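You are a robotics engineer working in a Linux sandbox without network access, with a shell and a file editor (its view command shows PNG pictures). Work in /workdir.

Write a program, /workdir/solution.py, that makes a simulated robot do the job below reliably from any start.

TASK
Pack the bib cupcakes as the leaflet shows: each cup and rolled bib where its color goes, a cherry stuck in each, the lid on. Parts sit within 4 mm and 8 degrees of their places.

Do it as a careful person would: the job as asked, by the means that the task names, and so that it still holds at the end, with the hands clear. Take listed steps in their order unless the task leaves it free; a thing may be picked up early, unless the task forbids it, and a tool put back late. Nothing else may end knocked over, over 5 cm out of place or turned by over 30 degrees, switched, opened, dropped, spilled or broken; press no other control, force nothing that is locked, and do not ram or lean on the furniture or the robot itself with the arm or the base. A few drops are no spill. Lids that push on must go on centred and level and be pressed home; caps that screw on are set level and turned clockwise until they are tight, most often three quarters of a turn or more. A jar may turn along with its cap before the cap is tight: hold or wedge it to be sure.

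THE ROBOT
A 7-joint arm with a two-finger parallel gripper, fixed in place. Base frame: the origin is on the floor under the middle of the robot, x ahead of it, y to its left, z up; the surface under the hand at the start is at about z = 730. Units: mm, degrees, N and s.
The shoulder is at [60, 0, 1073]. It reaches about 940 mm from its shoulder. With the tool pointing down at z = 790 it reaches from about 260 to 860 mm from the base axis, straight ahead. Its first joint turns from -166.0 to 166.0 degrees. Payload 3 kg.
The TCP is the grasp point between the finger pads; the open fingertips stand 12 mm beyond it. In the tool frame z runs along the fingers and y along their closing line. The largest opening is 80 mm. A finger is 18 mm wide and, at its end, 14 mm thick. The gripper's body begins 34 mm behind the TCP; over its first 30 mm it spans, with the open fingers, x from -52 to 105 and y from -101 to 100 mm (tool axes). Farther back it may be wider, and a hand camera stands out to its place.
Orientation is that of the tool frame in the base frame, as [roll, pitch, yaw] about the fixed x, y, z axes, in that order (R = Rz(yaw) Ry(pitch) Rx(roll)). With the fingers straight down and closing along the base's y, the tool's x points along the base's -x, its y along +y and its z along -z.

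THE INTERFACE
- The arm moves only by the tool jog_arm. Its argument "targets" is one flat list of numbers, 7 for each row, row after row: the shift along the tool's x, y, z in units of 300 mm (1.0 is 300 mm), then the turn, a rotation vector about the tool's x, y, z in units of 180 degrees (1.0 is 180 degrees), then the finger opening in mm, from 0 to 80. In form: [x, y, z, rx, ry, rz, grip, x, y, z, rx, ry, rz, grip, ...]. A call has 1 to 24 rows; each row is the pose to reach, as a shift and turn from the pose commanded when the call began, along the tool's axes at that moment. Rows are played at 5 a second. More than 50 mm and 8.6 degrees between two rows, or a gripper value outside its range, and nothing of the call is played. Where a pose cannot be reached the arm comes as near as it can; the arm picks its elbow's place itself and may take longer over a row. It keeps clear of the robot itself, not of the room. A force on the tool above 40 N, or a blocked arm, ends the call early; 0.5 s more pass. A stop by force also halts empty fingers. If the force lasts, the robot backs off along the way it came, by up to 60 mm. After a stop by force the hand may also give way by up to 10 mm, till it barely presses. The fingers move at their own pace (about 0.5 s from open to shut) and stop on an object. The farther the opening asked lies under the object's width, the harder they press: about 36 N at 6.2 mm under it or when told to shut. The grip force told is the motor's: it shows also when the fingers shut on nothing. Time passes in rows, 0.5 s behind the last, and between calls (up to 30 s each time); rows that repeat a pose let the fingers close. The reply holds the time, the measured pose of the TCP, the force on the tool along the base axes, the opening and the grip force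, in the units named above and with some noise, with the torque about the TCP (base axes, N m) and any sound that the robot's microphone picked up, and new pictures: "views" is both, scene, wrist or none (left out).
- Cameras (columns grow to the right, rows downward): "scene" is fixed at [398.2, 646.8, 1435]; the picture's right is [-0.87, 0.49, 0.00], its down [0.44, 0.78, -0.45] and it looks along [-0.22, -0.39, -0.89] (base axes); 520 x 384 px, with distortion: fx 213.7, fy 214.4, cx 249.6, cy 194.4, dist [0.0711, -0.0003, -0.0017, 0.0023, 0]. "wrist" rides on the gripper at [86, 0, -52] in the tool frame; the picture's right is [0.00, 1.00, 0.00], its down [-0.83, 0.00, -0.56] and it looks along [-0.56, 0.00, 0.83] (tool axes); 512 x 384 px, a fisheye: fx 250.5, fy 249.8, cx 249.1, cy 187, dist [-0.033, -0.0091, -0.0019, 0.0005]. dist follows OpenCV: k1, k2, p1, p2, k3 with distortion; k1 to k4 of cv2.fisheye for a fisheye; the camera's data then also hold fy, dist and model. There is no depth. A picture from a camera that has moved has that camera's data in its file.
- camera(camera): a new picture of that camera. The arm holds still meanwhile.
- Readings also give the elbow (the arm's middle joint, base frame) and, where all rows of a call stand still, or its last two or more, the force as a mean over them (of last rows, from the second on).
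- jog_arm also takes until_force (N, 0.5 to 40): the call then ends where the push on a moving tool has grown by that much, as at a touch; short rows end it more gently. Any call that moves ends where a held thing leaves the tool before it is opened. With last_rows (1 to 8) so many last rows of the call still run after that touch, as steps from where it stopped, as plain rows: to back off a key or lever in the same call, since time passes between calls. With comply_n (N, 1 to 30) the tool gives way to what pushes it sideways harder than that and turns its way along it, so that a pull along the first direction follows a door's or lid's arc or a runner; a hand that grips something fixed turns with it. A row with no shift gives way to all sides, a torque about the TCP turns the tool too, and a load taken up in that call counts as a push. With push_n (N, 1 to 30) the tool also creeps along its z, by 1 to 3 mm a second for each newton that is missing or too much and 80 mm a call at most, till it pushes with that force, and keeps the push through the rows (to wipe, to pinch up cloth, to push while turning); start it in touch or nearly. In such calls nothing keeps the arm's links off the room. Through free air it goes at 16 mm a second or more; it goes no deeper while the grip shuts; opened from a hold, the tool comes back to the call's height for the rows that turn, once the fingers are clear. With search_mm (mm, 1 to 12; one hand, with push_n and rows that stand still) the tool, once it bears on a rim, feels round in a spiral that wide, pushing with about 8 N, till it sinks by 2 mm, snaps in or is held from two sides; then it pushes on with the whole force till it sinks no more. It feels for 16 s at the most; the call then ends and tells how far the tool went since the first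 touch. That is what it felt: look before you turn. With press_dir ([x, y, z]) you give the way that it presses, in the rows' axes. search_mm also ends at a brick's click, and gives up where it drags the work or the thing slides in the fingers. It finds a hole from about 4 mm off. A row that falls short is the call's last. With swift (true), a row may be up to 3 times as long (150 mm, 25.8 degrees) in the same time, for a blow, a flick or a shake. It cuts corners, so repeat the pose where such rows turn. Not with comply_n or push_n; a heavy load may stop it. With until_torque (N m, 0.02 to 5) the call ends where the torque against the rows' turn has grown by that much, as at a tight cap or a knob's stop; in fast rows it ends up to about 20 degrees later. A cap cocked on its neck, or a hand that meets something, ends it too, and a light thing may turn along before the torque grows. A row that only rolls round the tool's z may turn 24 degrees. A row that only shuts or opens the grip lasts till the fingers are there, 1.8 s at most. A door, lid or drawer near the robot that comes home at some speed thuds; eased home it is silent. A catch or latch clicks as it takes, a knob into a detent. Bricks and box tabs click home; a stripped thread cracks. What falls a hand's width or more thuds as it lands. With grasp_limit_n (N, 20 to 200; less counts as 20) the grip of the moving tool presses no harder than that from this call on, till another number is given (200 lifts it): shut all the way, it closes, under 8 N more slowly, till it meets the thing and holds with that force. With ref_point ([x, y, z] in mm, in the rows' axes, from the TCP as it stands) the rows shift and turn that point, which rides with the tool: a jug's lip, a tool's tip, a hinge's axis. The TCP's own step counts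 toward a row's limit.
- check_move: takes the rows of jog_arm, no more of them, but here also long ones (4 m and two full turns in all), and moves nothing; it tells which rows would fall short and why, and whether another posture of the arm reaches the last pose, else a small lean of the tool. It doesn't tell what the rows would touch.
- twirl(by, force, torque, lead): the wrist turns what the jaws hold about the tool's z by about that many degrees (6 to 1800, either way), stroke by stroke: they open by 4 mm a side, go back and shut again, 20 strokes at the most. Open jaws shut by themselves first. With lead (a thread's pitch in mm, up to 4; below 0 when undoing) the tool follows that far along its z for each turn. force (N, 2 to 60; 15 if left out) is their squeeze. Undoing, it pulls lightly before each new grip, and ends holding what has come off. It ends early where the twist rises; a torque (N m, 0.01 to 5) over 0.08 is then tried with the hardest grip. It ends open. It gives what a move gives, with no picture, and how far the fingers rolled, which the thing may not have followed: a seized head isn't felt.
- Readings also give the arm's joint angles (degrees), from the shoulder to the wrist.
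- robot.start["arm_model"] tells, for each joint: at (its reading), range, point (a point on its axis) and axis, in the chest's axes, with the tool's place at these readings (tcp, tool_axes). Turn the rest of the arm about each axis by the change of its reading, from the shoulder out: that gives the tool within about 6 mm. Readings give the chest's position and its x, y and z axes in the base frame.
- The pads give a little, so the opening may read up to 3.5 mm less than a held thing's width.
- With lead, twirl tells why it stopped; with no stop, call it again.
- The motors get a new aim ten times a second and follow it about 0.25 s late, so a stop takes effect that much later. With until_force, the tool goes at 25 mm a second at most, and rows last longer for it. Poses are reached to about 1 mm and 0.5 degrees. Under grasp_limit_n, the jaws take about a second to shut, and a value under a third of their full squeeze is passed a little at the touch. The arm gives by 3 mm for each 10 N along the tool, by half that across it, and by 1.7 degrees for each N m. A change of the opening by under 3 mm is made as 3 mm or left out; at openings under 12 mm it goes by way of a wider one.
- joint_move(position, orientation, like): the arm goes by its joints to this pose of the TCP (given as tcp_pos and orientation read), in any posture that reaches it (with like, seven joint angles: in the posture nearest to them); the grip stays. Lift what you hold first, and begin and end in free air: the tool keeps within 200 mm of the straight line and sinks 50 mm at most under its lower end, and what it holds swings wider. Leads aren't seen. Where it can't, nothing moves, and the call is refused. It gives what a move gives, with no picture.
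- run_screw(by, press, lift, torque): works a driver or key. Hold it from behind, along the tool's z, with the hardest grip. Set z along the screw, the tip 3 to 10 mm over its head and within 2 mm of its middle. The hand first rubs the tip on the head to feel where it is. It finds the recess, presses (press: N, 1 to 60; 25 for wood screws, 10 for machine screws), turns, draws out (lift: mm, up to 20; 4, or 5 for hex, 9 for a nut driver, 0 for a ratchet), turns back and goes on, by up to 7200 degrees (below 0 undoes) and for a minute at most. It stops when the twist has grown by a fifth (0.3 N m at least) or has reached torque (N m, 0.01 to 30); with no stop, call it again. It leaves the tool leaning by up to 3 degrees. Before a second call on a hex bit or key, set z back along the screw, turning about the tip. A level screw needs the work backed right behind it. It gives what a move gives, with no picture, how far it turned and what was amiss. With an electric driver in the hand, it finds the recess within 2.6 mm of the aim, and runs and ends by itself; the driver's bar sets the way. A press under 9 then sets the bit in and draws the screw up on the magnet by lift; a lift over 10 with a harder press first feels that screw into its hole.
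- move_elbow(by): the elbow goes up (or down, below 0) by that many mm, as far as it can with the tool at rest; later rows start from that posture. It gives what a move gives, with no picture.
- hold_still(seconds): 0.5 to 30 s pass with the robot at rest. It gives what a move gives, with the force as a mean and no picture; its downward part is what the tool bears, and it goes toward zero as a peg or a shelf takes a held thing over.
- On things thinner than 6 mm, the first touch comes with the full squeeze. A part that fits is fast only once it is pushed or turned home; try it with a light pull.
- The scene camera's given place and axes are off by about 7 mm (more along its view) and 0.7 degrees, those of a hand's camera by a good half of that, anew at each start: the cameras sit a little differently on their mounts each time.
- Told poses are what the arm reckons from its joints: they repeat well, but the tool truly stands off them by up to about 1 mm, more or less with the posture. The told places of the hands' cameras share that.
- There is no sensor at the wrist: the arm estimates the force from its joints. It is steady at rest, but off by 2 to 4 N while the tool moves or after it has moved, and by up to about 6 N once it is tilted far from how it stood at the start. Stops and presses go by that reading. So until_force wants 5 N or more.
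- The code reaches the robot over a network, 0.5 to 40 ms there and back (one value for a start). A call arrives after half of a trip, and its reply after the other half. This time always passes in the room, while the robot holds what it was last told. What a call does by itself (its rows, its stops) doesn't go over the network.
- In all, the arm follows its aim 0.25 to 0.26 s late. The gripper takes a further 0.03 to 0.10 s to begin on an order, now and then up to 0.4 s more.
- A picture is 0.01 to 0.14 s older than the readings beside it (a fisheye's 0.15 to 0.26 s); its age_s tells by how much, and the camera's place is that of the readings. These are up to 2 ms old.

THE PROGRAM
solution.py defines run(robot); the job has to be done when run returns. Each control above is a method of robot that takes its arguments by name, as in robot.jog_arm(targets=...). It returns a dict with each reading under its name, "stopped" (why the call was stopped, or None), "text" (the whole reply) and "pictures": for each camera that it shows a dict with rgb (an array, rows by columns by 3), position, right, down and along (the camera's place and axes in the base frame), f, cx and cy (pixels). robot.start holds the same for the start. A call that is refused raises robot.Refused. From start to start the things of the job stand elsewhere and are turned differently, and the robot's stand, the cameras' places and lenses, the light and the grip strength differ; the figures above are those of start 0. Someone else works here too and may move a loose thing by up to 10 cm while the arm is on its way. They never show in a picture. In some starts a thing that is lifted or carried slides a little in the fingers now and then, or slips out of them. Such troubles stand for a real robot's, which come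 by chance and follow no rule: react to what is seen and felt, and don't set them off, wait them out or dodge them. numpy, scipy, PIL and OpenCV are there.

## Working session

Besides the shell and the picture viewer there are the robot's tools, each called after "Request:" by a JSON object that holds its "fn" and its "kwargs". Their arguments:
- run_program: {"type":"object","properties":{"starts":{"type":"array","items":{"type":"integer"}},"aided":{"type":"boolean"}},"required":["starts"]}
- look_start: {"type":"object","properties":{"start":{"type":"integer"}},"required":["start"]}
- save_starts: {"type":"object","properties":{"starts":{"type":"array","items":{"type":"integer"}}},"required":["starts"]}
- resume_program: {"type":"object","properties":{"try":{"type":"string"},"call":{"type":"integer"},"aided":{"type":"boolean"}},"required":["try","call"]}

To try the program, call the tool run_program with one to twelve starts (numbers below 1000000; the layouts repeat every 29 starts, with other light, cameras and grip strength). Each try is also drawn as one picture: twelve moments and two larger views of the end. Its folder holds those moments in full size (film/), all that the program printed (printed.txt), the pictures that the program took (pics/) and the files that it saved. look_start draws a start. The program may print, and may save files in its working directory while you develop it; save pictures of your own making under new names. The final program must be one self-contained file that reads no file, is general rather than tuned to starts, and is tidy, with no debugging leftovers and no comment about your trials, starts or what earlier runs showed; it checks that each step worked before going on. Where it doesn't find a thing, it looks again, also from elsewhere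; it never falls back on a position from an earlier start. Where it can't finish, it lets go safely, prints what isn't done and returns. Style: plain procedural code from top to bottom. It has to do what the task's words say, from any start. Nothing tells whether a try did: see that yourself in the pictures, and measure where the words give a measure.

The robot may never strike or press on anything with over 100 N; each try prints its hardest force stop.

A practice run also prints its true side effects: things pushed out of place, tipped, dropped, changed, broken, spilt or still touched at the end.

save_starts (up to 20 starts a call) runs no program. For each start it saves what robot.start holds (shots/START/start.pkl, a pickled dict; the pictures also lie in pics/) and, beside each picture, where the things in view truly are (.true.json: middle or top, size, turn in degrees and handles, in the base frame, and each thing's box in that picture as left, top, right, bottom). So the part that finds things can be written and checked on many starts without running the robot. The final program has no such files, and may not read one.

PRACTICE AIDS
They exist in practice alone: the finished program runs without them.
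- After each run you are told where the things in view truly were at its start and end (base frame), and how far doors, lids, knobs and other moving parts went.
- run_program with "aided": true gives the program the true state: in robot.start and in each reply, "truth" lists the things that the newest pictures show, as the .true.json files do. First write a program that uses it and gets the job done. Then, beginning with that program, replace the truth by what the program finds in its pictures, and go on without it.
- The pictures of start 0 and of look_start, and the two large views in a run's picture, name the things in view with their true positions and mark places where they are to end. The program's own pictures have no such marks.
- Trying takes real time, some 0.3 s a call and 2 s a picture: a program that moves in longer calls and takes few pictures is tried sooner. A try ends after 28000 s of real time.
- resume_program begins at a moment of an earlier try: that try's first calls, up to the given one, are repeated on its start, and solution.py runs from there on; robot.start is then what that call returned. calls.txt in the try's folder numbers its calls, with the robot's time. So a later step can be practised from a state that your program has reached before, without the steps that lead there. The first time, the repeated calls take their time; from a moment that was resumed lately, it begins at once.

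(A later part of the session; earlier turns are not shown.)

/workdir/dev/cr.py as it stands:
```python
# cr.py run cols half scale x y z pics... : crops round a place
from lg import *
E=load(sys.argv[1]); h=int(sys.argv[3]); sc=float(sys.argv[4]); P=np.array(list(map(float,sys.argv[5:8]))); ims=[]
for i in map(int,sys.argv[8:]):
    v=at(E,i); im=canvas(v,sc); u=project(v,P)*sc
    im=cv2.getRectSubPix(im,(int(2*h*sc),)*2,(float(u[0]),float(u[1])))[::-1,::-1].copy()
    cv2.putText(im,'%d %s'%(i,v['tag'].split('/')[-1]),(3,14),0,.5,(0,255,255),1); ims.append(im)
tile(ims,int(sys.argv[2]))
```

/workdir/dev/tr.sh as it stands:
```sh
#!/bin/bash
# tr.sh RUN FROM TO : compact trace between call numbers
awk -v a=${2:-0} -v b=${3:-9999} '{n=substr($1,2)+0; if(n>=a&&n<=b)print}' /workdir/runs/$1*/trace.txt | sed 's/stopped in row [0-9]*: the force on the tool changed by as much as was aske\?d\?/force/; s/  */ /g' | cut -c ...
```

Request:
{"fn": "run_program", "kwargs": {"starts": [220,221,222,223,225,226,227,228,229,230,231,224]}}

```text
start 220: the program ran to its end; ended at 723 s after 355 calls; force stops 0; side effects: none; picture: runs/034_start220/film.png
truly, at the start (base frame, mm): cupcake box middle [417.0, 574.0, 748.0], turned 99.0 degrees; card insert middle [135.0, 633.0, 757.0], turned 145.0 degrees; clear lid middle [286.0, 805.0, 783.0], turned -45.0 degrees; baking cup middle [461.0, 309.0, 754.0], turned -45.0 degrees; rolled bib middle [653.0, 383.0, 763.0], turned -45.0 degrees; felt cherry pick middle [650.0, 502.0, 757.0], turned -45.0 degrees; baking cup middle [579.0, 192.0, 754.0], turned -45.0 degrees; rolled bib middle [528.0, 376.0, 763.0], turned 25.0 degrees; felt cherry pick middle [703.0, 429.0, 741.0], turned -61.0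 degrees; baking cup middle [586.0, 317.0, 754.0], turned -45.0 degrees; rolled bib middle [517.0, 239.0, 763.0], turned 12.0 degrees; felt cherry pick middle [716.0, 310.0, 741.0], turned -95.0 degrees; baking cup middle [606.0, 461.0, 754.0], turned -132.0 degrees; rolled bib middle [645.0, 258.0, 763.0], turned 165.0 degrees; felt cherry pick middle [744.0, 350.0, 741.0], turned -99.0 degrees; bib tray middle [615.0, 346.0, 739.0], turned -45.0 degrees
truly, at the end (base frame, mm): cupcake box middle [417.0, 575.0, 748.0], turned 99.0 degrees; card insert middle [417.0, 575.0, 758.0], turned 99.0 degrees; clear lid middle [418.0, 574.0, 800.0], turned -81.0 degrees; baking cup middle [451.0, 622.0, 753.0], turned -5.0 degrees; rolled bib middle [383.0, 528.0, 765.0], turned -38.0 degrees; felt cherry pick middle [464.0, 542.0, 791.0], turned -51.0 degrees; baking cup middle [464.0, 541.0, 753.0], turned -128.0 degrees; rolled bib middle [370.0, 609.0, 765.0], turned 20.0 degrees; felt cherry pick middle [370.0, 610.0, 791.0], turned 101.0 degrees; baking cup middle [371.0, 609.0, 753.0], turned -36.0 degrees; rolled bib middle [464.0, 541.0, 765.0], turned 20.0 degrees; felt cherry pick middle [451.0, 622.0, 791.0], turned -126.0 degrees; baking cup middle [383.0, 529.0, 753.0], turned -140.0 degrees; rolled bib middle [450.0, 622.0, 765.0], turned 160.0 degrees; felt cherry pick middle [382.0, 529.0, 791.0], turned -118.0 degrees; lid tray middle [220.0, 738.0, 736.0], turned -45.0 degrees
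Trouble: the grip on the lid failed.
The box is packed.

start 221: the program ran to its end; ended at 662 s after 330 calls; force stops 0; side effects: none; picture: runs/034_start221/film.png
truly, at the start (base frame, mm): cupcake box middle [404.0, 549.0, 748.0], turned 71.0 degrees; card insert middle [78.0, 724.0, 757.0], turned -126.0 degrees; clear lid middle [292.0, 793.0, 783.0], turned -46.0 degrees; baking cup middle [472.0, 306.0, 754.0], turned -45.0 degrees; rolled bib middle [698.0, 384.0, 763.0], turned 3.0 degrees; felt cherry pick middle [661.0, 499.0, 757.0], turned -45.0 degrees; baking cup middle [589.0, 189.0, 754.0], turned -45.0 degrees; rolled bib middle [538.0, 373.0, 763.0], turned 25.0 degrees; felt cherry pick middle [702.0, 458.0, 757.0], turned -45.0 degrees; baking cup middle [597.0, 314.0, 754.0], turned -45.0 degrees; rolled bib middle [530.0, 247.0, 763.0], turned 95.0 degrees; felt cherry pick middle [743.0, 418.0, 757.0], turned -45.0 degrees; baking cup middle [605.0, 439.0, 754.0], turned -45.0 degrees; rolled bib middle [687.0, 255.0, 763.0], turned 47.0 degrees; felt cherry pick middle [731.0, 296.0, 741.0], turned 159.0 degrees; lid tray middle [224.0, 727.0, 736.0], turned -46.0 degrees
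truly, at the end (base frame, mm): cupcake box middle [404.0, 550.0, 748.0], turned 72.0 degrees; card insert middle [404.0, 550.0, 758.0], turned -108.0 degrees; clear lid middle [404.0, 550.0, 800.0], turned -18.0 degrees; baking cup middle [456.0, 575.0, 753.0], turned -30.0 degrees; rolled bib middle [354.0, 525.0, 765.0], turned 0.0 degrees; felt cherry pick middle [429.0, 497.0, 791.0], turned -48.0 degrees; baking cup middle [429.0, 499.0, 753.0], turned 57.0 degrees; rolled bib middle [378.0, 601.0, 765.0], turned 24.0 degrees; felt cherry pick middle [354.0, 524.0, 791.0], turned -47.0 degrees; baking cup middle [378.0, 601.0, 753.0], turned -64.0 degrees; rolled bib middle [429.0, 498.0, 765.0], turned 91.0 degrees; felt cherry pick middle [455.0, 574.0, 791.0], turned -47.0 degrees; baking cup middle [353.0, 525.0, 753.0], turned -31.0 degrees; rolled bib middle [455.0, 575.0, 765.0], turned 41.0 degrees; felt cherry pick middle [377.0, 601.0, 791.0], turned -96.0 degrees; lid tray middle [224.0, 727.0, 736.0], turned -46.0 degrees
The box is packed.

start 222: the program ran to its end; ended at 626 s after 317 calls; force stops 0; side effects: none; picture: runs/034_start222/film.png
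truly, at the start (base frame, mm): cupcake box middle [712.0, 94.0, 748.0], turned -169.0 degrees; card insert middle [568.0, 389.0, 759.0], turned -91.0 degrees; clear lid middle [761.0, 384.0, 783.0], turned -91.0 degrees; baking cup middle [525.0, -95.0, 754.0], turned -129.0 degrees; rolled bib middle [730.0, -196.0, 763.0], turned -90.0 degrees; felt cherry pick middle [813.0, -110.0, 757.0], turned -90.0 degrees; baking cup middle [542.0, -278.0, 754.0], turned -90.0 degrees; rolled bib middle [719.0, -290.0, 763.0], turned -55.0 degrees; felt cherry pick middle [813.0, -168.0, 757.0], turned -90.0 degrees; baking cup middle [643.0, -156.0, 754.0], turned -73.0 degrees; rolled bib middle [516.0, -209.0, 763.0], turned -178.0 degrees; felt cherry pick middle [573.0, -215.0, 741.0], turned 49.0 degrees; baking cup middle [730.0, -113.0, 754.0], turned -90.0 degrees; rolled bib middle [636.0, -278.0, 763.0], turned 120.0 degrees; felt cherry pick middle [812.0, -284.0, 757.0], turned -90.0 degrees; lid tray middle [667.0, 386.0, 736.0], turned -91.0 degrees
truly, at the end (base frame, mm): cupcake box middle [712.0, 94.0, 748.0], turned -169.0 degrees; card insert middle [712.0, 94.0, 758.0], turned -169.0 degrees; clear lid middle [713.0, 94.0, 800.0], turned -79.0 degrees; baking cup middle [664.0, 124.0, 753.0], turned -164.0 degrees; rolled bib middle [759.0, 61.0, 765.0], turned -96.0 degrees; felt cherry pick middle [759.0, 60.0, 791.0], turned -93.0 degrees; baking cup middle [744.0, 140.0, 753.0], turned -80.0 degrees; rolled bib middle [679.0, 45.0, 765.0], turned -59.0 degrees; felt cherry pick middle [663.0, 124.0, 791.0], turned -92.0 degrees; baking cup middle [679.0, 46.0, 753.0], turned -61.0 degrees; rolled bib middle [743.0, 141.0, 765.0], turned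 178.0 degrees; felt cherry pick middle [679.0, 45.0, 791.0], turned 147.0 degrees; baking cup middle [760.0, 62.0, 753.0], turned -93.0 degrees; rolled bib middle [664.0, 125.0, 765.0], turned 117.0 degrees; bib tray middle [677.0, -195.0, 739.0], turned -90.0 degrees; lid tray middle [667.0, 386.0, 736.0], turned -91.0 degrees
The box is packed.

start 223: the program ran to its end; ended at 1366 s after 719 calls; force stops 0; side effects: cake cherry3 on the floor; picture: runs/034_start223/film.png
truly, at the start (base frame, mm): cupcake box middle [407.0, 495.0, 748.0], turned -34.0 degrees; card insert middle [140.0, 605.0, 759.0], turned -51.0 degrees; clear lid middle [290.0, 726.0, 783.0], turned -51.0 degrees; baking cup middle [446.0, 255.0, 754.0], turned -50.0 degrees; rolled bib middle [716.0, 250.0, 763.0], turned 137.0 degrees; felt cherry pick middle [599.0, 421.0, 744.0], turned 26.0 degrees; baking cup middle [554.0, 129.0, 754.0], turned -50.0 degrees; rolled bib middle [496.0, 328.0, 763.0], turned -108.0 degrees; felt cherry pick middle [672.0, 362.0, 741.0], turned 30.0 degrees; baking cup middle [535.0, 265.0, 754.0], turned -140.0 degrees; rolled bib middle [500.0, 192.0, 763.0], turned 90.0 degrees; felt cherry pick middle [726.0, 345.0, 757.0], turned -50.0 degrees; baking cup middle [612.0, 331.0, 754.0], turned -77.0 degrees; rolled bib middle [639.0, 225.0, 763.0], turned -89.0 degrees; felt cherry pick middle [763.0, 301.0, 757.0], turned -50.0 degrees; bib tray middle [603.0, 280.0, 739.0], turned -50.0 degrees
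truly, at the end (base frame, mm): cupcake box middle [407.0, 495.0, 748.0], turned -34.0 degrees; card insert middle [408.0, 495.0, 758.0], turned -34.0 degrees; clear lid middle [290.0, 726.0, 783.0], turned -51.0 degrees; baking cup middle [396.0, 552.0, 753.0], turned 32.0 degrees; rolled bib middle [397.0, 551.0, 765.0], turned 134.0 degrees; felt cherry pick middle [599.0, 421.0, 744.0], turned 26.0 degrees; baking cup middle [464.0, 506.0, 753.0], turned -85.0 degrees; rolled bib middle [464.0, 506.0, 765.0], turned -114.0 degrees; felt cherry pick middle [672.0, 362.0, 741.0], turned 29.0 degrees; baking cup middle [352.0, 485.0, 753.0], turned -148.0 degrees; rolled bib middle [351.0, 484.0, 765.0], turned 84.0 degrees; felt cherry pick middle [726.0, 345.0, 757.0], turned -50.0 degrees; baking cup middle [420.0, 440.0, 753.0], turned -79.0 degrees; rolled bib middle [419.0, 439.0, 765.0], turned -94.0 degrees; lid tray middle [217.0, 667.0, 736.0], turned -51.0 degrees
Trouble: the arm stopped: stopped in row 3: the held thing left the tool; the commanded pose is now the measured one.
Trouble: no cherry was found.
Trouble: no cherry was found.
Trouble: no cherry was found.
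Trouble: no cherry was found.
Trouble: no cherry was found.
Trouble: no cherry was found.
Trouble: no cherry was found.
Trouble: no cherry was found.
Trouble: no cherry was found.
Trouble: no cherry was found.
Trouble: no cherry was found.
Not done: the cherry at (-40.5, -40.5) in the box.
Not done: the cherry at (40.5, -40.5) in the box.
Not done: the cherry at (-40.5, 40.5) in the box.
Not done: the cherry at (40.5, 40.5) in the box.
Not done: the lid at (0, 0) in the box.

start 225: the program ran to its end; ended at 787 s after 384 calls; force stops 0; side effects: none; picture: runs/034_start225/film.png
truly, at the start (base frame, mm): cupcake box middle [357.0, 578.0, 748.0], turned 115.0 degrees; card insert middle [100.0, 693.0, 759.0], turned -45.0 degrees; clear lid middle [238.0, 829.0, 783.0], turned -45.0 degrees; baking cup middle [436.0, 342.0, 754.0], turned -45.0 degrees; rolled bib middle [628.0, 416.0, 763.0], turned -45.0 degrees; felt cherry pick middle [625.0, 535.0, 757.0], turned -45.0 degrees; baking cup middle [560.0, 205.0, 754.0], turned 107.0 degrees; rolled bib middle [503.0, 408.0, 763.0], turned 25.0 degrees; felt cherry pick middle [666.0, 494.0, 757.0], turned -45.0 degrees; baking cup middle [561.0, 349.0, 754.0], turned -45.0 degrees; rolled bib middle [495.0, 283.0, 763.0], turned 95.0 degrees; felt cherry pick middle [707.0, 453.0, 757.0], turned -45.0 degrees; baking cup middle [574.0, 499.0, 754.0], turned 59.0 degrees; rolled bib middle [654.0, 337.0, 763.0], turned 114.0 degrees; felt cherry pick middle [686.0, 389.0, 741.0], turned 38.0 degrees; lid tray middle [171.0, 763.0, 736.0], turned -45.0 degrees
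truly, at the end (base frame, mm): cupcake box middle [355.0, 577.0, 748.0], turned 115.0 degrees; card insert middle [356.0, 577.0, 758.0], turned -65.0 degrees; clear lid middle [354.0, 577.0, 800.0], turned -65.0 degrees; baking cup middle [376.0, 632.0, 753.0], turned 12.0 degrees; rolled bib middle [336.0, 523.0, 765.0], turned -45.0 degrees; felt cherry pick middle [304.0, 597.0, 791.0], turned 145.0 degrees; baking cup middle [409.0, 557.0, 753.0], turned -104.0 degrees; rolled bib middle [303.0, 597.0, 765.0], turned 24.0 degrees; felt cherry pick middle [375.0, 630.0, 791.0], turned -49.0 degrees; baking cup middle [303.0, 598.0, 753.0], turned -50.0 degrees; rolled bib middle [409.0, 557.0, 765.0], turned 93.0 degrees; felt cherry pick middle [409.0, 558.0, 791.0], turned -48.0 degrees; baking cup middle [336.0, 523.0, 753.0], turned 54.0 degrees; rolled bib middle [375.0, 631.0, 765.0], turned 107.0 degrees; felt cherry pick middle [336.0, 524.0, 791.0], turned -157.0 degrees; lid tray middle [171.0, 763.0, 736.0], turned -45.0 degrees
Trouble: the arm stopped: stopped in row 4: the held thing left the tool; the commanded pose is now the measured one.
Trouble: the arm stopped: stopped in row 4: the held thing left the tool; the commanded pose is now the measured one.
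Trouble: the cherry has slipped out of the hand.
The box is packed.

start 226: the program ran to its end; ended at 734 s after 361 calls; force stops 0; side effects: none; picture: runs/034_start226/film.png
truly, at the start (base frame, mm): cupcake box middle [488.0, 506.0, 748.0], turned -150.0 degrees; card insert middle [233.0, 582.0, 757.0], turned 49.0 degrees; clear lid middle [323.0, 750.0, 783.0], turned -45.0 degrees; baking cup middle [542.0, 235.0, 754.0], turned -45.0 degrees; rolled bib middle [734.0, 310.0, 763.0], turned -45.0 degrees; felt cherry pick middle [731.0, 429.0, 757.0], turned -45.0 degrees; baking cup middle [660.0, 118.0, 754.0], turned -45.0 degrees; rolled bib middle [609.0, 302.0, 763.0], turned 25.0 degrees; felt cherry pick middle [806.0, 275.0, 741.0], turned 175.0 degrees; baking cup middle [668.0, 243.0, 754.0], turned -45.0 degrees; rolled bib middle [619.0, 182.0, 763.0], turned -20.0 degrees; felt cherry pick middle [813.0, 347.0, 757.0], turned -45.0 degrees; baking cup middle [675.0, 368.0, 754.0], turned -45.0 degrees; rolled bib middle [723.0, 170.0, 763.0], turned -24.0 degrees; felt cherry pick middle [771.0, 227.0, 741.0], turned -158.0 degrees; bib tray middle [697.0, 272.0, 739.0], turned -45.0 degrees
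truly, at the end (base frame, mm): cupcake box middle [488.0, 505.0, 748.0], turned -151.0 degrees; card insert middle [488.0, 505.0, 758.0], turned 30.0 degrees; clear lid middle [487.0, 505.0, 800.0], turned -61.0 degrees; baking cup middle [433.0, 519.0, 753.0], turned -44.0 degrees; rolled bib middle [543.0, 490.0, 765.0], turned -47.0 degrees; felt cherry pick middle [432.0, 519.0, 791.0], turned -46.0 degrees; baking cup middle [503.0, 561.0, 753.0], turned -49.0 degrees; rolled bib middle [473.0, 448.0, 765.0], turned 23.0 degrees; felt cherry pick middle [473.0, 449.0, 791.0], turned -166.0 degrees; baking cup middle [473.0, 448.0, 753.0], turned 44.0 degrees; rolled bib middle [503.0, 560.0, 765.0], turned -20.0 degrees; felt cherry pick middle [503.0, 559.0, 791.0], turned -45.0 degrees; baking cup middle [543.0, 490.0, 753.0], turned -45.0 degrees; rolled bib middle [432.0, 520.0, 765.0], turned -26.0 degrees; felt cherry pick middle [543.0, 491.0, 791.0], turned -164.0 degrees; lid tray middle [257.0, 684.0, 736.0], turned -45.0 degrees
Trouble: the white cup does not stay in its place.
Trouble: the box was not found.
The box is packed.

start 227: the program ran to its end; ended at 630 s after 317 calls; force stops 0; side effects: none; picture: runs/034_start227/film.png
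truly, at the start (base frame, mm): cupcake box middle [370.0, 614.0, 748.0], turned -173.0 degrees; card insert middle [74.0, 725.0, 759.0], turned -49.0 degrees; clear lid middle [220.0, 851.0, 783.0], turned -49.0 degrees; baking cup middle [389.0, 373.0, 754.0], turned 26.0 degrees; rolled bib middle [593.0, 451.0, 763.0], turned -45.0 degrees; felt cherry pick middle [590.0, 570.0, 757.0], turned -45.0 degrees; baking cup middle [518.0, 260.0, 754.0], turned -45.0 degrees; rolled bib middle [467.0, 443.0, 763.0], turned 25.0 degrees; felt cherry pick middle [647.0, 396.0, 741.0], turned 50.0 degrees; baking cup middle [526.0, 385.0, 754.0], turned -45.0 degrees; rolled bib middle [460.0, 318.0, 763.0], turned 95.0 degrees; felt cherry pick middle [672.0, 488.0, 757.0], turned -45.0 degrees; baking cup middle [534.0, 510.0, 754.0], turned -45.0 degrees; rolled bib middle [585.0, 326.0, 763.0], turned 165.0 degrees; felt cherry pick middle [713.0, 447.0, 757.0], turned -45.0 degrees; bib tray middle [555.0, 414.0, 739.0], turned -45.0 degrees
truly, at the end (base frame, mm): cupcake box middle [370.0, 615.0, 748.0], turned -173.0 degrees; card insert middle [370.0, 614.0, 758.0], turned 6.0 degrees; clear lid middle [370.0, 614.0, 800.0], turned -83.0 degrees; baking cup middle [325.0, 651.0, 753.0], turned 150.0 degrees; rolled bib middle [414.0, 579.0, 765.0], turned -55.0 degrees; felt cherry pick middle [414.0, 636.0, 792.0], turned -27.0 degrees; baking cup middle [334.0, 571.0, 753.0], turned -9.0 degrees; rolled bib middle [334.0, 571.0, 765.0], turned 32.0 degrees; felt cherry pick middle [334.0, 570.0, 791.0], turned -145.0 degrees; baking cup middle [406.0, 659.0, 761.0], turned 23.0 degrees; rolled bib middle [408.0, 651.0, 772.0], turned 104.0 degrees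; felt cherry pick middle [326.0, 650.0, 791.0], turned -38.0 degrees; baking cup middle [414.0, 579.0, 753.0], turned -56.0 degrees; rolled bib middle [325.0, 650.0, 765.0], turned 169.0 degrees; felt cherry pick middle [415.0, 579.0, 791.0], turned -34.0 degrees; bib tray middle [555.0, 414.0, 739.0], turned -45.0 degrees
The box is packed.

start 228: the program ran to its end; ended at 898 s after 434 calls; force stops 0; side effects: none; picture: runs/034_start228/film.png
truly, at the start (base frame, mm): cupcake box middle [484.0, 499.0, 748.0], turned -157.0 degrees; card insert middle [214.0, 606.0, 759.0], turned -48.0 degrees; clear lid middle [357.0, 735.0, 783.0], turned -48.0 degrees; baking cup middle [535.0, 238.0, 754.0], turned -46.0 degrees; rolled bib middle [745.0, 302.0, 763.0], turned 62.0 degrees; felt cherry pick middle [816.0, 268.0, 741.0], turned -20.0 degrees; baking cup middle [646.0, 93.0, 754.0], turned 161.0 degrees; rolled bib middle [602.0, 304.0, 763.0], turned 24.0 degrees; felt cherry pick middle [767.0, 388.0, 757.0], turned -46.0 degrees; baking cup middle [660.0, 244.0, 754.0], turned -46.0 degrees; rolled bib middle [605.0, 195.0, 763.0], turned 69.0 degrees; felt cherry pick middle [807.0, 346.0, 757.0], turned -46.0 degrees; baking cup middle [666.0, 348.0, 754.0], turned -31.0 degrees; rolled bib middle [706.0, 150.0, 763.0], turned -24.0 degrees; felt cherry pick middle [711.0, 398.0, 741.0], turned 58.0 degrees; lid tray middle [287.0, 672.0, 736.0], turned -48.0 degrees
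truly, at the end (base frame, mm): cupcake box middle [484.0, 499.0, 748.0], turned -157.0 degrees; card insert middle [485.0, 499.0, 758.0], turned 23.0 degrees; clear lid middle [483.0, 499.0, 800.0], turned -67.0 degrees; baking cup middle [432.0, 521.0, 753.0], turned -100.0 degrees; rolled bib middle [539.0, 479.0, 765.0], turned 53.0 degrees; felt cherry pick middle [538.0, 478.0, 791.0], turned -172.0 degrees; baking cup middle [506.0, 553.0, 753.0], turned 169.0 degrees; rolled bib middle [463.0, 446.0, 765.0], turned 31.0 degrees; felt cherry pick middle [506.0, 552.0, 791.0], turned -54.0 degrees; baking cup middle [464.0, 445.0, 753.0], turned 40.0 degrees; rolled bib middle [506.0, 553.0, 765.0], turned 2.0 degrees; felt cherry pick middle [431.0, 521.0, 791.0], turned -38.0 degrees; baking cup middle [539.0, 478.0, 753.0], turned -37.0 degrees; rolled bib middle [431.0, 520.0, 765.0], turned -31.0 degrees; felt cherry pick middle [464.0, 447.0, 791.0], turned -171.0 degrees; lid tray middle [287.0, 672.0, 736.0], turned -48.0 degrees
Trouble: the brown cup is not in its place.
Trouble: no way to take the brown cup.
Trouble: the cherry is not in its place.
Trouble: no way to take the cherry.
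The box is packed.

start 229: the program ran to its end; ended at 610 s after 314 calls; force stops 0; side effects: none; picture: runs/034_start229/film.png
truly, at the start (base frame, mm): cupcake box middle [374.0, 534.0, 748.0], turned 52.0 degrees; card insert middle [110.0, 704.0, 759.0], turned -50.0 degrees; clear lid middle [259.0, 827.0, 783.0], turned -50.0 degrees; baking cup middle [430.0, 325.0, 754.0], turned -45.0 degrees; rolled bib middle [680.0, 311.0, 763.0], turned 137.0 degrees; felt cherry pick middle [598.0, 371.0, 741.0], turned 69.0 degrees; baking cup middle [504.0, 259.0, 754.0], turned -35.0 degrees; rolled bib middle [482.0, 409.0, 763.0], turned -22.0 degrees; felt cherry pick middle [659.0, 481.0, 757.0], turned -45.0 degrees; baking cup middle [556.0, 334.0, 754.0], turned -45.0 degrees; rolled bib middle [620.0, 273.0, 763.0], turned -162.0 degrees; felt cherry pick middle [701.0, 440.0, 757.0], turned -45.0 degrees; baking cup middle [586.0, 458.0, 754.0], turned -3.0 degrees; rolled bib middle [665.0, 396.0, 763.0], turned 176.0 degrees; felt cherry pick middle [742.0, 399.0, 757.0], turned -45.0 degrees; lid tray middle [186.0, 767.0, 736.0], turned -50.0 degrees
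truly, at the end (base frame, mm): cupcake box middle [373.0, 533.0, 748.0], turned 52.0 degrees; card insert middle [373.0, 533.0, 758.0], turned -128.0 degrees; clear lid middle [374.0, 533.0, 800.0], turned 52.0 degrees; baking cup middle [430.0, 540.0, 753.0], turned -41.0 degrees; rolled bib middle [315.0, 526.0, 765.0], turned 132.0 degrees; felt cherry pick middle [367.0, 592.0, 791.0], turned -142.0 degrees; baking cup middle [366.0, 591.0, 753.0], turned 47.0 degrees; rolled bib middle [366.0, 591.0, 765.0], turned -18.0 degrees; felt cherry pick middle [314.0, 527.0, 791.0], turned -36.0 degrees; baking cup middle [379.0, 476.0, 753.0], turned 51.0 degrees; rolled bib middle [379.0, 476.0, 765.0], turned -170.0 degrees; felt cherry pick middle [378.0, 476.0, 791.0], turned -36.0 degrees; baking cup middle [316.0, 526.0, 753.0], turned -38.0 degrees; rolled bib middle [430.0, 540.0, 765.0], turned -179.0 degrees; felt cherry pick middle [429.0, 540.0, 791.0], turned -37.0 degrees; bib tray middle [584.0, 363.0, 739.0], turned -45.0 degrees
Trouble: the pink bib has moved.
The box is packed.

start 230: the program ran to its end; ended at 1247 s after 598 calls; force stops 0; side effects: none; picture: runs/034_start230/film.png
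truly, at the start (base frame, mm): cupcake box middle [479.0, 521.0, 748.0], turned -137.0 degrees; card insert middle [249.0, 641.0, 759.0], turned -42.0 degrees; clear lid middle [378.0, 785.0, 783.0], turned -42.0 degrees; baking cup middle [542.0, 306.0, 754.0], turned -45.0 degrees; rolled bib middle [757.0, 366.0, 763.0], turned 135.0 degrees; felt cherry pick middle [731.0, 500.0, 757.0], turned -45.0 degrees; baking cup middle [660.0, 189.0, 754.0], turned -45.0 degrees; rolled bib middle [605.0, 357.0, 763.0], turned -78.0 degrees; felt cherry pick middle [790.0, 306.0, 741.0], turned -99.0 degrees; baking cup middle [668.0, 314.0, 754.0], turned -45.0 degrees; rolled bib middle [612.0, 256.0, 763.0], turned -162.0 degrees; baking cup middle [686.0, 455.0, 754.0], turned -85.0 degrees; rolled bib middle [721.0, 240.0, 763.0], turned -37.0 degrees; felt cherry pick middle [835.0, 406.0, 741.0], turned 120.0 degrees
truly, at the end (base frame, mm): cupcake box middle [479.0, 520.0, 748.0], turned -137.0 degrees; card insert middle [479.0, 519.0, 758.0], turned 43.0 degrees; clear lid middle [378.0, 785.0, 783.0], turned -42.0 degrees; baking cup middle [422.0, 522.0, 753.0], turned -90.0 degrees; rolled bib middle [536.0, 517.0, 765.0], turned 133.0 degrees; felt cherry pick middle [483.0, 576.0, 791.0], turned -48.0 degrees; baking cup middle [482.0, 577.0, 753.0], turned -50.0 degrees; rolled bib middle [476.0, 463.0, 765.0], turned -81.0 degrees; felt cherry pick middle [421.0, 522.0, 791.0], turned -116.0 degrees; baking cup middle [477.0, 462.0, 753.0], turned -33.0 degrees; rolled bib middle [482.0, 576.0, 765.0], turned -166.0 degrees; felt cherry pick middle [536.0, 516.0, 791.0], turned -171.0 degrees; baking cup middle [537.0, 516.0, 753.0], turned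 -94.0 degrees; rolled bib middle [421.0, 522.0, 765.0], turned -40.0 degrees; lid tray middle [315.0, 715.0, 736.0], turned -42.0 degrees
Trouble: the cherry cannot be freed.
Trouble: the cherry cannot be freed.
Trouble: the cherry cannot be freed.
Trouble: no cherry was found.
Trouble: no cherry was found.
Trouble: no cherry was found.
Trouble: the cherry cannot be freed.
Trouble: the cherry cannot be freed.
Trouble: the cherry cannot be freed.
Trouble: no cherry was found.
Trouble: no cherry was found.
Trouble: no cherry was found.
Not done: the cherry at (40.5, 40.5) in the box.
Not done: the lid at (0, 0) in the box.

start 231: the program ran to its end; ended at 716 s after 353 calls; force stops 0; side effects: none; picture: runs/034_start231/film.png
truly, at the start (base frame, mm): cupcake box middle [485.0, 597.0, 748.0], turned -135.0 degrees; card insert middle [139.0, 717.0, 757.0], turned 64.0 degrees; clear lid middle [332.0, 841.0, 783.0], turned -45.0 degrees; baking cup middle [517.0, 330.0, 754.0], turned -46.0 degrees; rolled bib middle [694.0, 383.0, 763.0], turned 54.0 degrees; felt cherry pick middle [729.0, 322.0, 741.0], turned -126.0 degrees; baking cup middle [633.0, 211.0, 754.0], turned -46.0 degrees; rolled bib middle [584.0, 395.0, 763.0], turned 24.0 degrees; felt cherry pick middle [690.0, 288.0, 741.0], turned -89.0 degrees; baking cup middle [642.0, 336.0, 754.0], turned -46.0 degrees; rolled bib middle [580.0, 296.0, 763.0], turned 129.0 degrees; felt cherry pick middle [743.0, 423.0, 741.0], turned 116.0 degrees; baking cup middle [651.0, 461.0, 754.0], turned -46.0 degrees; rolled bib middle [799.0, 341.0, 763.0], turned -81.0 degrees; felt cherry pick middle [830.0, 397.0, 757.0], turned -46.0 degrees; lid tray middle [265.0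, 774.0, 736.0], turned -45.0 degrees
truly, at the end (base frame, mm): cupcake box middle [485.0, 597.0, 748.0], turned -135.0 degrees; card insert middle [485.0, 596.0, 758.0], turned 45.0 degrees; clear lid middle [485.0, 597.0, 800.0], turned 45.0 degrees; baking cup middle [429.0, 594.0, 753.0], turned -92.0 degrees; rolled bib middle [542.0, 596.0, 765.0], turned 68.0 degrees; felt cherry pick middle [543.0, 595.0, 791.0], turned -123.0 degrees; baking cup middle [484.0, 653.0, 753.0], turned -46.0 degrees; rolled bib middle [484.0, 539.0, 765.0], turned 25.0 degrees; felt cherry pick middle [429.0, 594.0, 791.0], turned -110.0 degrees; baking cup middle [484.0, 539.0, 753.0], turned 29.0 degrees; rolled bib middle [484.0, 653.0, 765.0], turned 128.0 degrees; felt cherry pick middle [485.0, 538.0, 791.0], turned 89.0 degrees; baking cup middle [542.0, 596.0, 753.0], turned -44.0 degrees; rolled bib middle [430.0, 594.0, 765.0], turned -154.0 degrees; felt cherry pick middle [483.0, 653.0, 791.0], turned -60.0 degrees; bib tray middle [672.0, 365.0, 739.0], turned -46.0 degrees
Trouble: the arm stopped: stopped in row 6: the held thing left the tool; the commanded pose is now the measured one.
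The box is packed.

start 224: the program ran to its end; ended at 1649 s after 806 calls; force stops 0; side effects: none; picture: runs/034_start224/film.png
truly, at the start (base frame, mm): cupcake box middle [368.0, 540.0, 748.0], turned 114.0 degrees; card insert middle [19.0, 727.0, 757.0], turned 48.0 degrees; clear lid middle [209.0, 805.0, 783.0], turned -38.0 degrees; baking cup middle [401.0, 306.0, 754.0], turned -45.0 degrees; rolled bib middle [593.0, 380.0, 763.0], turned -45.0 degrees; felt cherry pick middle [561.0, 492.0, 741.0], turned -106.0 degrees; baking cup middle [518.0, 189.0, 754.0], turned -45.0 degrees; rolled bib middle [467.0, 373.0, 763.0], turned 25.0 degrees; felt cherry pick middle [654.0, 289.0, 741.0], turned 107.0 degrees; baking cup middle [526.0, 314.0, 754.0], turned -45.0 degrees; rolled bib middle [460.0, 247.0, 763.0], turned 95.0 degrees; felt cherry pick middle [655.0, 439.0, 741.0], turned -49.0 degrees; baking cup middle [534.0, 439.0, 754.0], turned -45.0 degrees; rolled bib middle [578.0, 234.0, 763.0], turned -16.0 degrees; bib tray middle [555.0, 343.0, 739.0], turned -45.0 degrees
truly, at the end (base frame, mm): cupcake box middle [367.0, 541.0, 748.0], turned 114.0 degrees; card insert middle [366.0, 541.0, 758.0], turned 114.0 degrees; clear lid middle [256.0, 769.0, 789.0], turned -39.0 degrees; baking cup middle [345.0, 488.0, 753.0], turned -51.0 degrees; rolled bib middle [344.0, 488.0, 765.0], turned -49.0 degrees; felt cherry pick middle [345.0, 488.0, 791.0], turned -168.0 degrees; baking cup middle [314.0, 561.0, 753.0], turned -37.0 degrees; rolled bib middle [313.0, 561.0, 765.0], turned 17.0 degrees; felt cherry pick middle [313.0, 562.0, 791.0], turned 18.0 degrees; baking cup middle [419.0, 521.0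, 762.0], turned -48.0 degrees; rolled bib middle [418.0, 513.0, 771.0], turned 76.0 degrees; felt cherry pick middle [388.0, 593.0, 791.0], turned 101.0 degrees; baking cup middle [387.0, 594.0, 753.0], turned 9.0 degrees; rolled bib middle [387.0, 593.0, 765.0], turned -21.0 degrees; felt cherry pick middle [441.0, 537.0, 780.0], turned 143.0 degrees; lid tray middle [152.0, 732.0, 736.0], turned -38.0 degrees
Trouble: the lid does not go into its place.
Trouble: no way to carry the lid.
Trouble: the cherry is not where it was.
Trouble: the cherry is not in its place.
Trouble: the hand met something on its way to the cherry.
Trouble: the hand met something on its way to the cherry.
Trouble: the hand met something on its way to the cherry.
Trouble: the hand met something on its way to the cherry.
Trouble: the hand met something on its way to the cherry.
Trouble: the hand met something on its way to the cherry.
Trouble: the cherry is not where it was.
Trouble: no way to take the cherry.
Trouble: no way to take the cherry.
Trouble: no way to take the cherry.
Trouble: no way to take the cherry.
Not done: the cherry at (-40.5, -40.5) in the box.
Not done: the lid at (0, 0) in the box.
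```

```bash
cd /workdir/dev; ./tr.sh 034_start227 180 9999 170 | grep -v 'elbow'; echo; ./tr.sh 034_start224 190 380 170 | grep -v 'elbow\|fit box'
```

```text
c180 p45 bring: seated pose [334.6 571.1 786. 36.7 0.2 0.3] dz 5.2 j [ 63. 39. 2. 107. -2. 33. 29.]
c185 p46 confirm/inspect: fit box 0.89 at [370.2 614.8 730. ] lean 0
c185 p46 confirm: fit yellow bib 1.00 at [334.5 571.3 737. ] lean 0
c189 p48 : tray [('cherry', 0.89), ('cherry', 0.91), ('cherry', 0.91), ('cherry*', 0.47)]
c191 p49 take/check_near: fit cherry 0.90 at [589.8 570.7 769.5] lean 0
c191 p49 take/check_near: fit tray 0.77 at [554.1 414.7 730. ] lean 0
c197 p51 take: lifts False
c199 p51 : took cherry pose [588. 571. 856. 90. -0. -0.] w 16.3 j [ 47. 58. 0. 60. -0. 62. -42.]
c200 p52 : load [0.6 0. 1.6] [-0.01, -0.02, -1.0] w 16.3 at [588. 570.6 854.7] lean 1 0.98 0.98 1
c202 p53 bring: load [ 0.6 -0.1 1.3] [-0.01, -0.02, -1.0] w 16.3 at [404.9 660.2 842. ] lean 0 0.98 0.98 1
c202 p53 bring: fit box 0.77 at [370. 614.9 730. ] lean 0
c204 p53 bring: seated pose [405.1 661. 806.3 96.9 0.2 -1.3] dz 1.3 j [ 60. 54. 4. 75. -5. 50. -32.]
c211 p55 confirm: examine cherry [404.3 658.9 803.4] at [404.3 658.9 803.4] lean 0 {'score': 0.94, 'share': 0.9, 'mark': 0.43}
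c211 p55 confirm: fit box 0.86 at [370. 615. 730.] lean 0
c216 p57 : tray [('cherry', 0.9), ('cherry', 0.91), ('cherry*', 0.52)]
c218 p58 take/check_near: fit cherry 0.88 at [672.2 489.4 769.5] lean 0
c218 p58 take/check_near: fit tray 0.92 at [554.7 414.5 730. ] lean 0
c224 p60 take: lifts False
c226 p60 : took cherry pose [671. 490. 857. 105. 0. 0.] w 16.3 j [ 36. 60. 4. 56. -4. 64. -65.]
c227 p61 : load [-0.3 -0. 2.1] [-0.0, 0.0, -1.0] w 16.3 at [671.1 489.9 854.5] lean 0 0.92 0.92 1
c229 p62 bring: load [-0.3 -0.2 2. ] [-0.0, 0.01, -1.0] w 16.3 at [323.1 650.1 842. ] lean 0 0.94 0.94 1
c229 p62 bring: fit box 0.80 at [370. 615.1 730. ] lean 0
c231 p62 bring: seated pose [324.1 651.6 806.3 111.6 -0. 0.4] dz 0.6 j [ 62. 47. 7. 88. -7. 45. -40.]
c238 p64 confirm: examine cherry [324.9 649.7 804. ] at [324.9 649.7 804. ] lean 0 {'score': 0.94, 'share': 0.88, 'mark': 0.5}
c238 p64 confirm: fit box 0.89 at [369.9 614.9 730. ] lean 0
c243 p66 : tray [('cherry', 0.9), ('cherry*', 0.44)]
c245 p67 take/check_near: fit cherry 0.93 at [713.2 448.4 769.5] lean 0
c245 p67 take/check_near: fit tray 0.80 at [554.6 414.2 730. ] lean 0
c251 p69 take: lifts False
c253 p69 : took cherry pose [713. 448. 857. 105. 0. 0.] w 16.3 j [ 30. 64. 9. 50. -9. 67. -68.]
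c254 p70 : load [0.4 0.3 2. ] [-0.0, -0.02, -1.0] w 16.3 at [712.8 447.7 855.3] lean 1 0.98 0.98 1
c256 p71 bring: load [0.4 0. 1.4] [-0.0, -0.01, -1.0] w 16.3 at [413.7 580.1 841. ] lean 0 0.88 0.88 1
c256 p71 bring: fit box 0.83 at [369.7 614.8 730. ] lean 0
c258 p71 bring: seated pose [414.6 580.6 806.9 111.9 0.3 -0.6] dz 1.8 j [ 48. 44. 12. 96. -13. 41. -46.]
c265 p73 confirm: examine cherry [415.3 578.8 803.9] at [415.3 578.8 803.9] lean 0 {'score': 0.88, 'share': 0.93, 'mark': 0.42}
c265 p73 confirm: fit box 0.81 at [369.8 614.7 730. ] lean 0
c269 p75 : tray [('cherry*', 0.48)]
c274 p77 : stick at [655.8 389.4 743.8] lean 78
c277 p78 take/check_near: fit cherry 1.00 at [656.3 388.8 743.8] lean 78
c277 p78 take/check_near: fit tray 0.86 at [553.9 414.7 730. ] lean 0
c282 p78 : took cherry pose [656. 389. 837. -39. -39. -0.] w 16.7 j [29. 59. -7. 63. 40. 82. 48.]
c283 p79 : load [-5. -0.1 6.2] [-0.63, -0.02, -0.78] w 16.7 at [656.1 389.3 828.6] lean 78 0.98 0.98 1
c286 p80 bring: load [-5. 0.1 6.2] [-0.63, -0.02, -0.78] w 16.7 at [333.4 570.8 842.2] lean 0 1.0 1.0 1
c286 p80 bring: fit box 0.80 at [369. 615.1 730. ] lean 0
c288 p80 bring: seated pose [337.9 565.6 808.9 126.9 39. -1.2] dz 3.5 j [ 18. 46. 44. 117. 27. 18. -104.]
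c295 p82 confirm: examine cherry [332.8 572.2 803.4] at [332.8 572.2 803.4] lean 0 {'score': 0.95, 'share': 1.0, 'mark': 0.19}
c295 p82 confirm: fit box 0.89 at [369.7 614.7 730. ] lean 0
c297 p83 inspect: fit box 0.88 at [370.1 614.9 730. ] lean 0
c299 p84 take/check_near: fit lid 0.75 at [217.9 849.9 734.5] lean 0
c301 p84 take: STOP force [216.7 849.7 835.9] F [ 0.4 -2.4 0.3] w 40.1
c304 p84 : took lid pose [218. 850. 919. 41. 25. -0.] w 17.7 j [ 85. 67. -7. 42. -13. 54. 48.]
c306 p85 bring: load [43.6 -1.3 99.4] [-0.43, 0.01, -0.9] w 17.3 at [370.6 613. 809.9] lean 1 0.74 0.74 1
c306 p85 bring: fit box 0.60 at [369.3 614.4 730. ] lean 0
c308 p86 bring: load [43.7 -1.3 99.3] [-0.44, 0.01, -0.9] w 17.3 at [368.8 614.3 818.2] lean 0 0.73 0.73 1
c308 p86 bring: fit box 0.63 at [369.5 614.4 730. ] lean 0
c310 p86 bring/lower: STOP force [365.9 614.2 858.9] F [-0.2 0.2 1.6] w 17.3
c310 p86 bring: seated pose [365.9 614.2 858.9 6.5 25.8 0.7] dz -1.5 j [ 87. 38. -23. 106. -20. 28. 80.]
c316 p87 confirm/inspect: fit box 0.62 at [369.7 615.2 730. ] lean 0
c316 p87 confirm: fit lid 0.78 at [368. 614.1 751.9] lean 0

c191 p49 : stick at [644.4 372.7 743.8] lean 78
c193 p50 take/check_near: fit cherry 1.00 at [644.2 372.3 743.8] lean 78
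c193 p50 take/check_near: fit tray 0.80 at [555.7 342.2 730. ] lean 0
c198 p50 : took cherry pose [644. 373. 837. 131. -39. 0.] w 16.6 j [ 66. 50. -32. 92. -21. 47. -72.]
c199 p51 : load [-5.2 0.4 5.9] [-0.63, 0.0, -0.78] w 16.6 at [643.8 373. 829.4] lean 78 0.96 0.96 1
c201 p52 bring: load [-5.2 0.2 5.7] [-0.63, 0.02, -0.78] w 16.6 at [421.9 519.3 842.6] lean 1 0.87 0.87 1
c203 p52 bring: seated pose [425.8 513. 808.6 129.2 38.9 0.9] dz 3.7 j [ 32. 39. 17. 108. 46. 40. -122.]
c210 p54 confirm: examine cherry [421.8 518.8 803.9] at [421.8 518.8 803.9] lean 0 {'score': 0.94, 'share': 1.0, 'mark': 0.53}
c215 p56 : tray [('cherry*', 0.4), ('cherry*', 0.48), ('cherry*', 0.48)]
c219 p58 : stick at [646. 431.4 743.8] lean 78
c219 p58 : plan None 0.1s
c219 p58 : plan None 0.3s
c224 p58 : swept to [619.9 405.2 743.8]
c228 p60 : examine cherry [621.7 409.5 744.2] at [621.7 409.5 744.2] lean 80 {'score': 0.94, 'share': 0.82, 'mark': 0.9}
c233 p62 : stick at [622.2 409.4 743.8] lean 78
c233 p62 : plan None 1.0s
c235 p63 take/check_near: fit cherry 0.98 at [622.6 409.8 743.8] lean 78
c235 p63 take/check_near: fit tray 0.92 at [554.9 343. 730. ] lean 0
c240 p63 lay_out: took cherry pose [622. 410. 834. 46. 0. -0.] w 16.4 j [ 45. 43. -11. 92. 10. 46. -16.]
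c250 p65 : examine cherry [540.2 301.1 743.7] at [540.2 301.1 743.7] lean 80 {'score': 0.94, 'share': 0.98, 'mark': 0.91}
c255 p67 : stick at [540. 300.5 743.8] lean 78
c257 p68 take/check_near: fit cherry 1.00 at [540.3 300.9 743.8] lean 78
c257 p68 take/check_near: fit tray 0.00 at [554.9 343. 730. ] lean 0
c262 p68 : took cherry pose [541. 301. 836. 48. -39. 0.] w 16.6 j [ 46. 45. -14. 86. 0. 87. -16.]
c263 p69 : load [-6.3 -0.2 6.3] [-0.63, 0.01, -0.78] w 16.6 at [541.4 301.5 827.7] lean 78 0.98 0.98 1
c265 p70 bring: load [-6.3 -0.1 6.2] [-0.63, 0.01, -0.78] w 16.6 at [388.6 593.1 843.1] lean 0 0.94 0.94 1
c267 p70 bring: seated pose [379.7 592.5 809. 8.7 38.8 0.8] dz 4.4 j [ 96. 46. -35. 109. -40. 16. 102.]
c274 p72 confirm: examine cherry [389.3 593.4 804.4] at [389.3 593.4 804.4] lean 0 {'score': 0.94, 'share': 1.0, 'mark': 0.5}
c278 p74 : tray [('cherry*', 0.45), ('cherry*', 0.53)]
c282 p76 : stick at [549. 496.4 743.8] lean 78
c282 p76 : plan None 0.1s
c284 p77 take/check_near: fit cherry 1.00 at [548. 496.3 743.8] lean 78
c284 p77 take/check_near: fit tray 0.80 at [554.7 343.7 730. ] lean 0
c289 p77 lay_out: took cherry pose [550. 493. 834. 140. -0. -0.] w 16.1 j [ 38. 43. 9. 92. -8. 46. -90.]
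c298 p79 : examine cherry [538.3 301.1 743.2] at [538.3 301.1 743.2] lean 80 {'score': 0.94, 'share': 1.0, 'mark': 0.9}
c303 p81 : stick at [538.7 300.3 743.8] lean 78
c305 p82 take/check_near: fit cherry 1.00 at [538.6 301.2 743.8] lean 78
c305 p82 take/check_near: fit tray 0.00 at [554.7 343.7 730. ] lean 0
c310 p82 : took cherry pose [539. 302. 837. 51. -39. -0.] w 16.6 j [ 46. 45. -12. 87. -2. 86. -16.]
c311 p83 : load [-5.4 -0.2 7.2] [-0.63, 0.02, -0.78] w 16.6 at [538.6 301.4 828.3] lean 78 0.96 0.96 1
c314 p84 bring: load [-5.4 -0. 6.6] [-0.63, 0.02, -0.78] w 16.6 at [347.4 484.8 842. ] lean 0 0.98 0.98 1
c316 p84 bring: seated pose [348.1 478.6 808.2 99.1 39. 0.9] dz 2.8 j [ 48. 27. 10. 127. 98. 22. -136.]
c323 p86 confirm: examine cherry [346.2 486.5 804.3] at [346.2 486.5 804.3] lean 0 {'score': 0.89, 'share': 1.0, 'mark': 0.25}
c329 p88 : tray [('cherry*', 0.51)]
c334 p90 : stick at [667.5 292.4 743.8] lean 78
c334 p90 : plan None 0.1s
c334 p90 : plan None 0.2s
c340 p90 : swept to [648.3 311.4 743.8]
c344 p92 : examine cherry [653.6 310.8 743.3] at [653.6 310.8 743.3] lean 80 {'score': 0.94, 'share': 1.0, 'mark': 0.92}
c349 p94 : stick at [654.4 310.6 743.8] lean 78
c352 p95 take/check_near: fit cherry 1.00 at [654. 310.7 743.8] lean 78
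c352 p95 take/check_near: fit tray 0.00 at [555.3 341.8 730. ] lean 0
c357 p95 : took cherry pose [656. 314. 837. 67. -33. 0.] w 16.4 j [ 40. 59. -12. 61. -8. 88. -33.]
c358 p96 : load [-1. -0. 8.3] [-0.64, -0.4, -0.66] w 16.4 at [654.1 310.7 829.2] lean 78 1.0 1.0 1
c360 p97 bring: load [-1. -0.3 7.7] [-0.65, -0.39, -0.66] w 16.4 at [313.7 560.9 841.7] lean 1 0.96 0.96 1
c362 p97 bring: seated pose [308.6 559.8 813.2 54. 42.1 -25. ] dz 5.2 j [ 88. 34. -19. 118. -99. 26. 113.]
c369 p99 confirm: examine cherry [314. 560.4 803. ] at [314. 560.4 803. ] lean 0 {'score': 0.95, 'share': 1.0, 'mark': 0.24}
c373 p101 take/check_near: fit lid 0.93 at [209.2 805.2 734.3] lean 0
c378 p101 : took lid pose [209. 805. 920. 142. 14. -0.] w 17.7 j [ 63. 66. 31. 45. -17. 67. -60.]
c380 p102 bring: load [25. 0.4 98.5] [-0.25, -0.0, -0.97] w 17.7 at [367.3 539.9 816.4] lean 1 0.83 0.83 1
```

View /workdir/runs/034_start227/film.png

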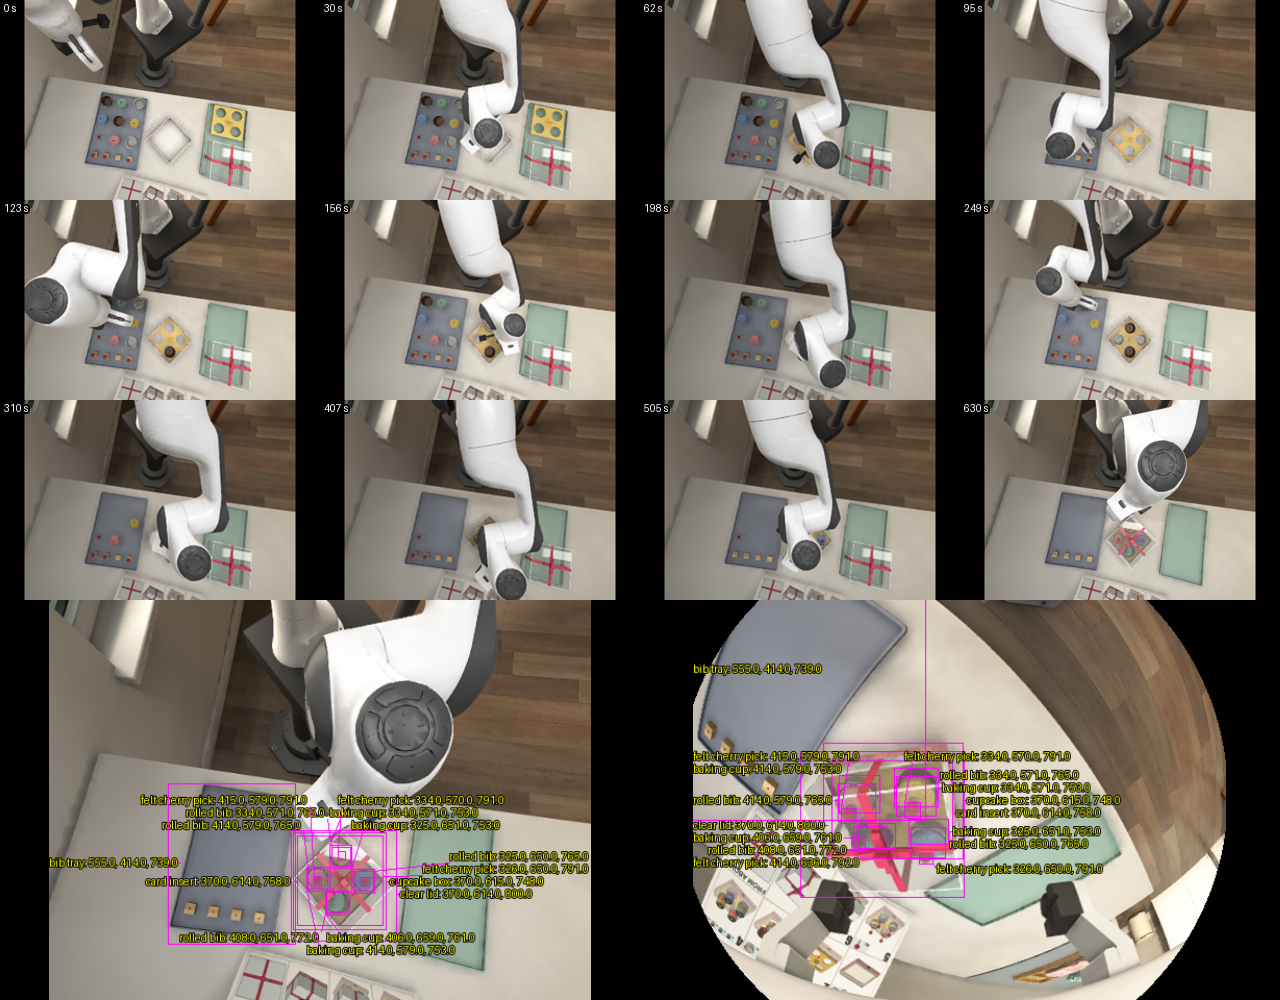

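```bash
cd /workdir/dev; python cr.py 034_start227 5 95 2 390 630 780 55 62 63 64 71 72 73 80 81 82 83 85 86 87; cp a.png b.png; python cr.py 034_start224 5 95 2 400 530 780 54 70 71 72 84 85 86 97 98 99 100 102 103
```

```text
(no output)
```

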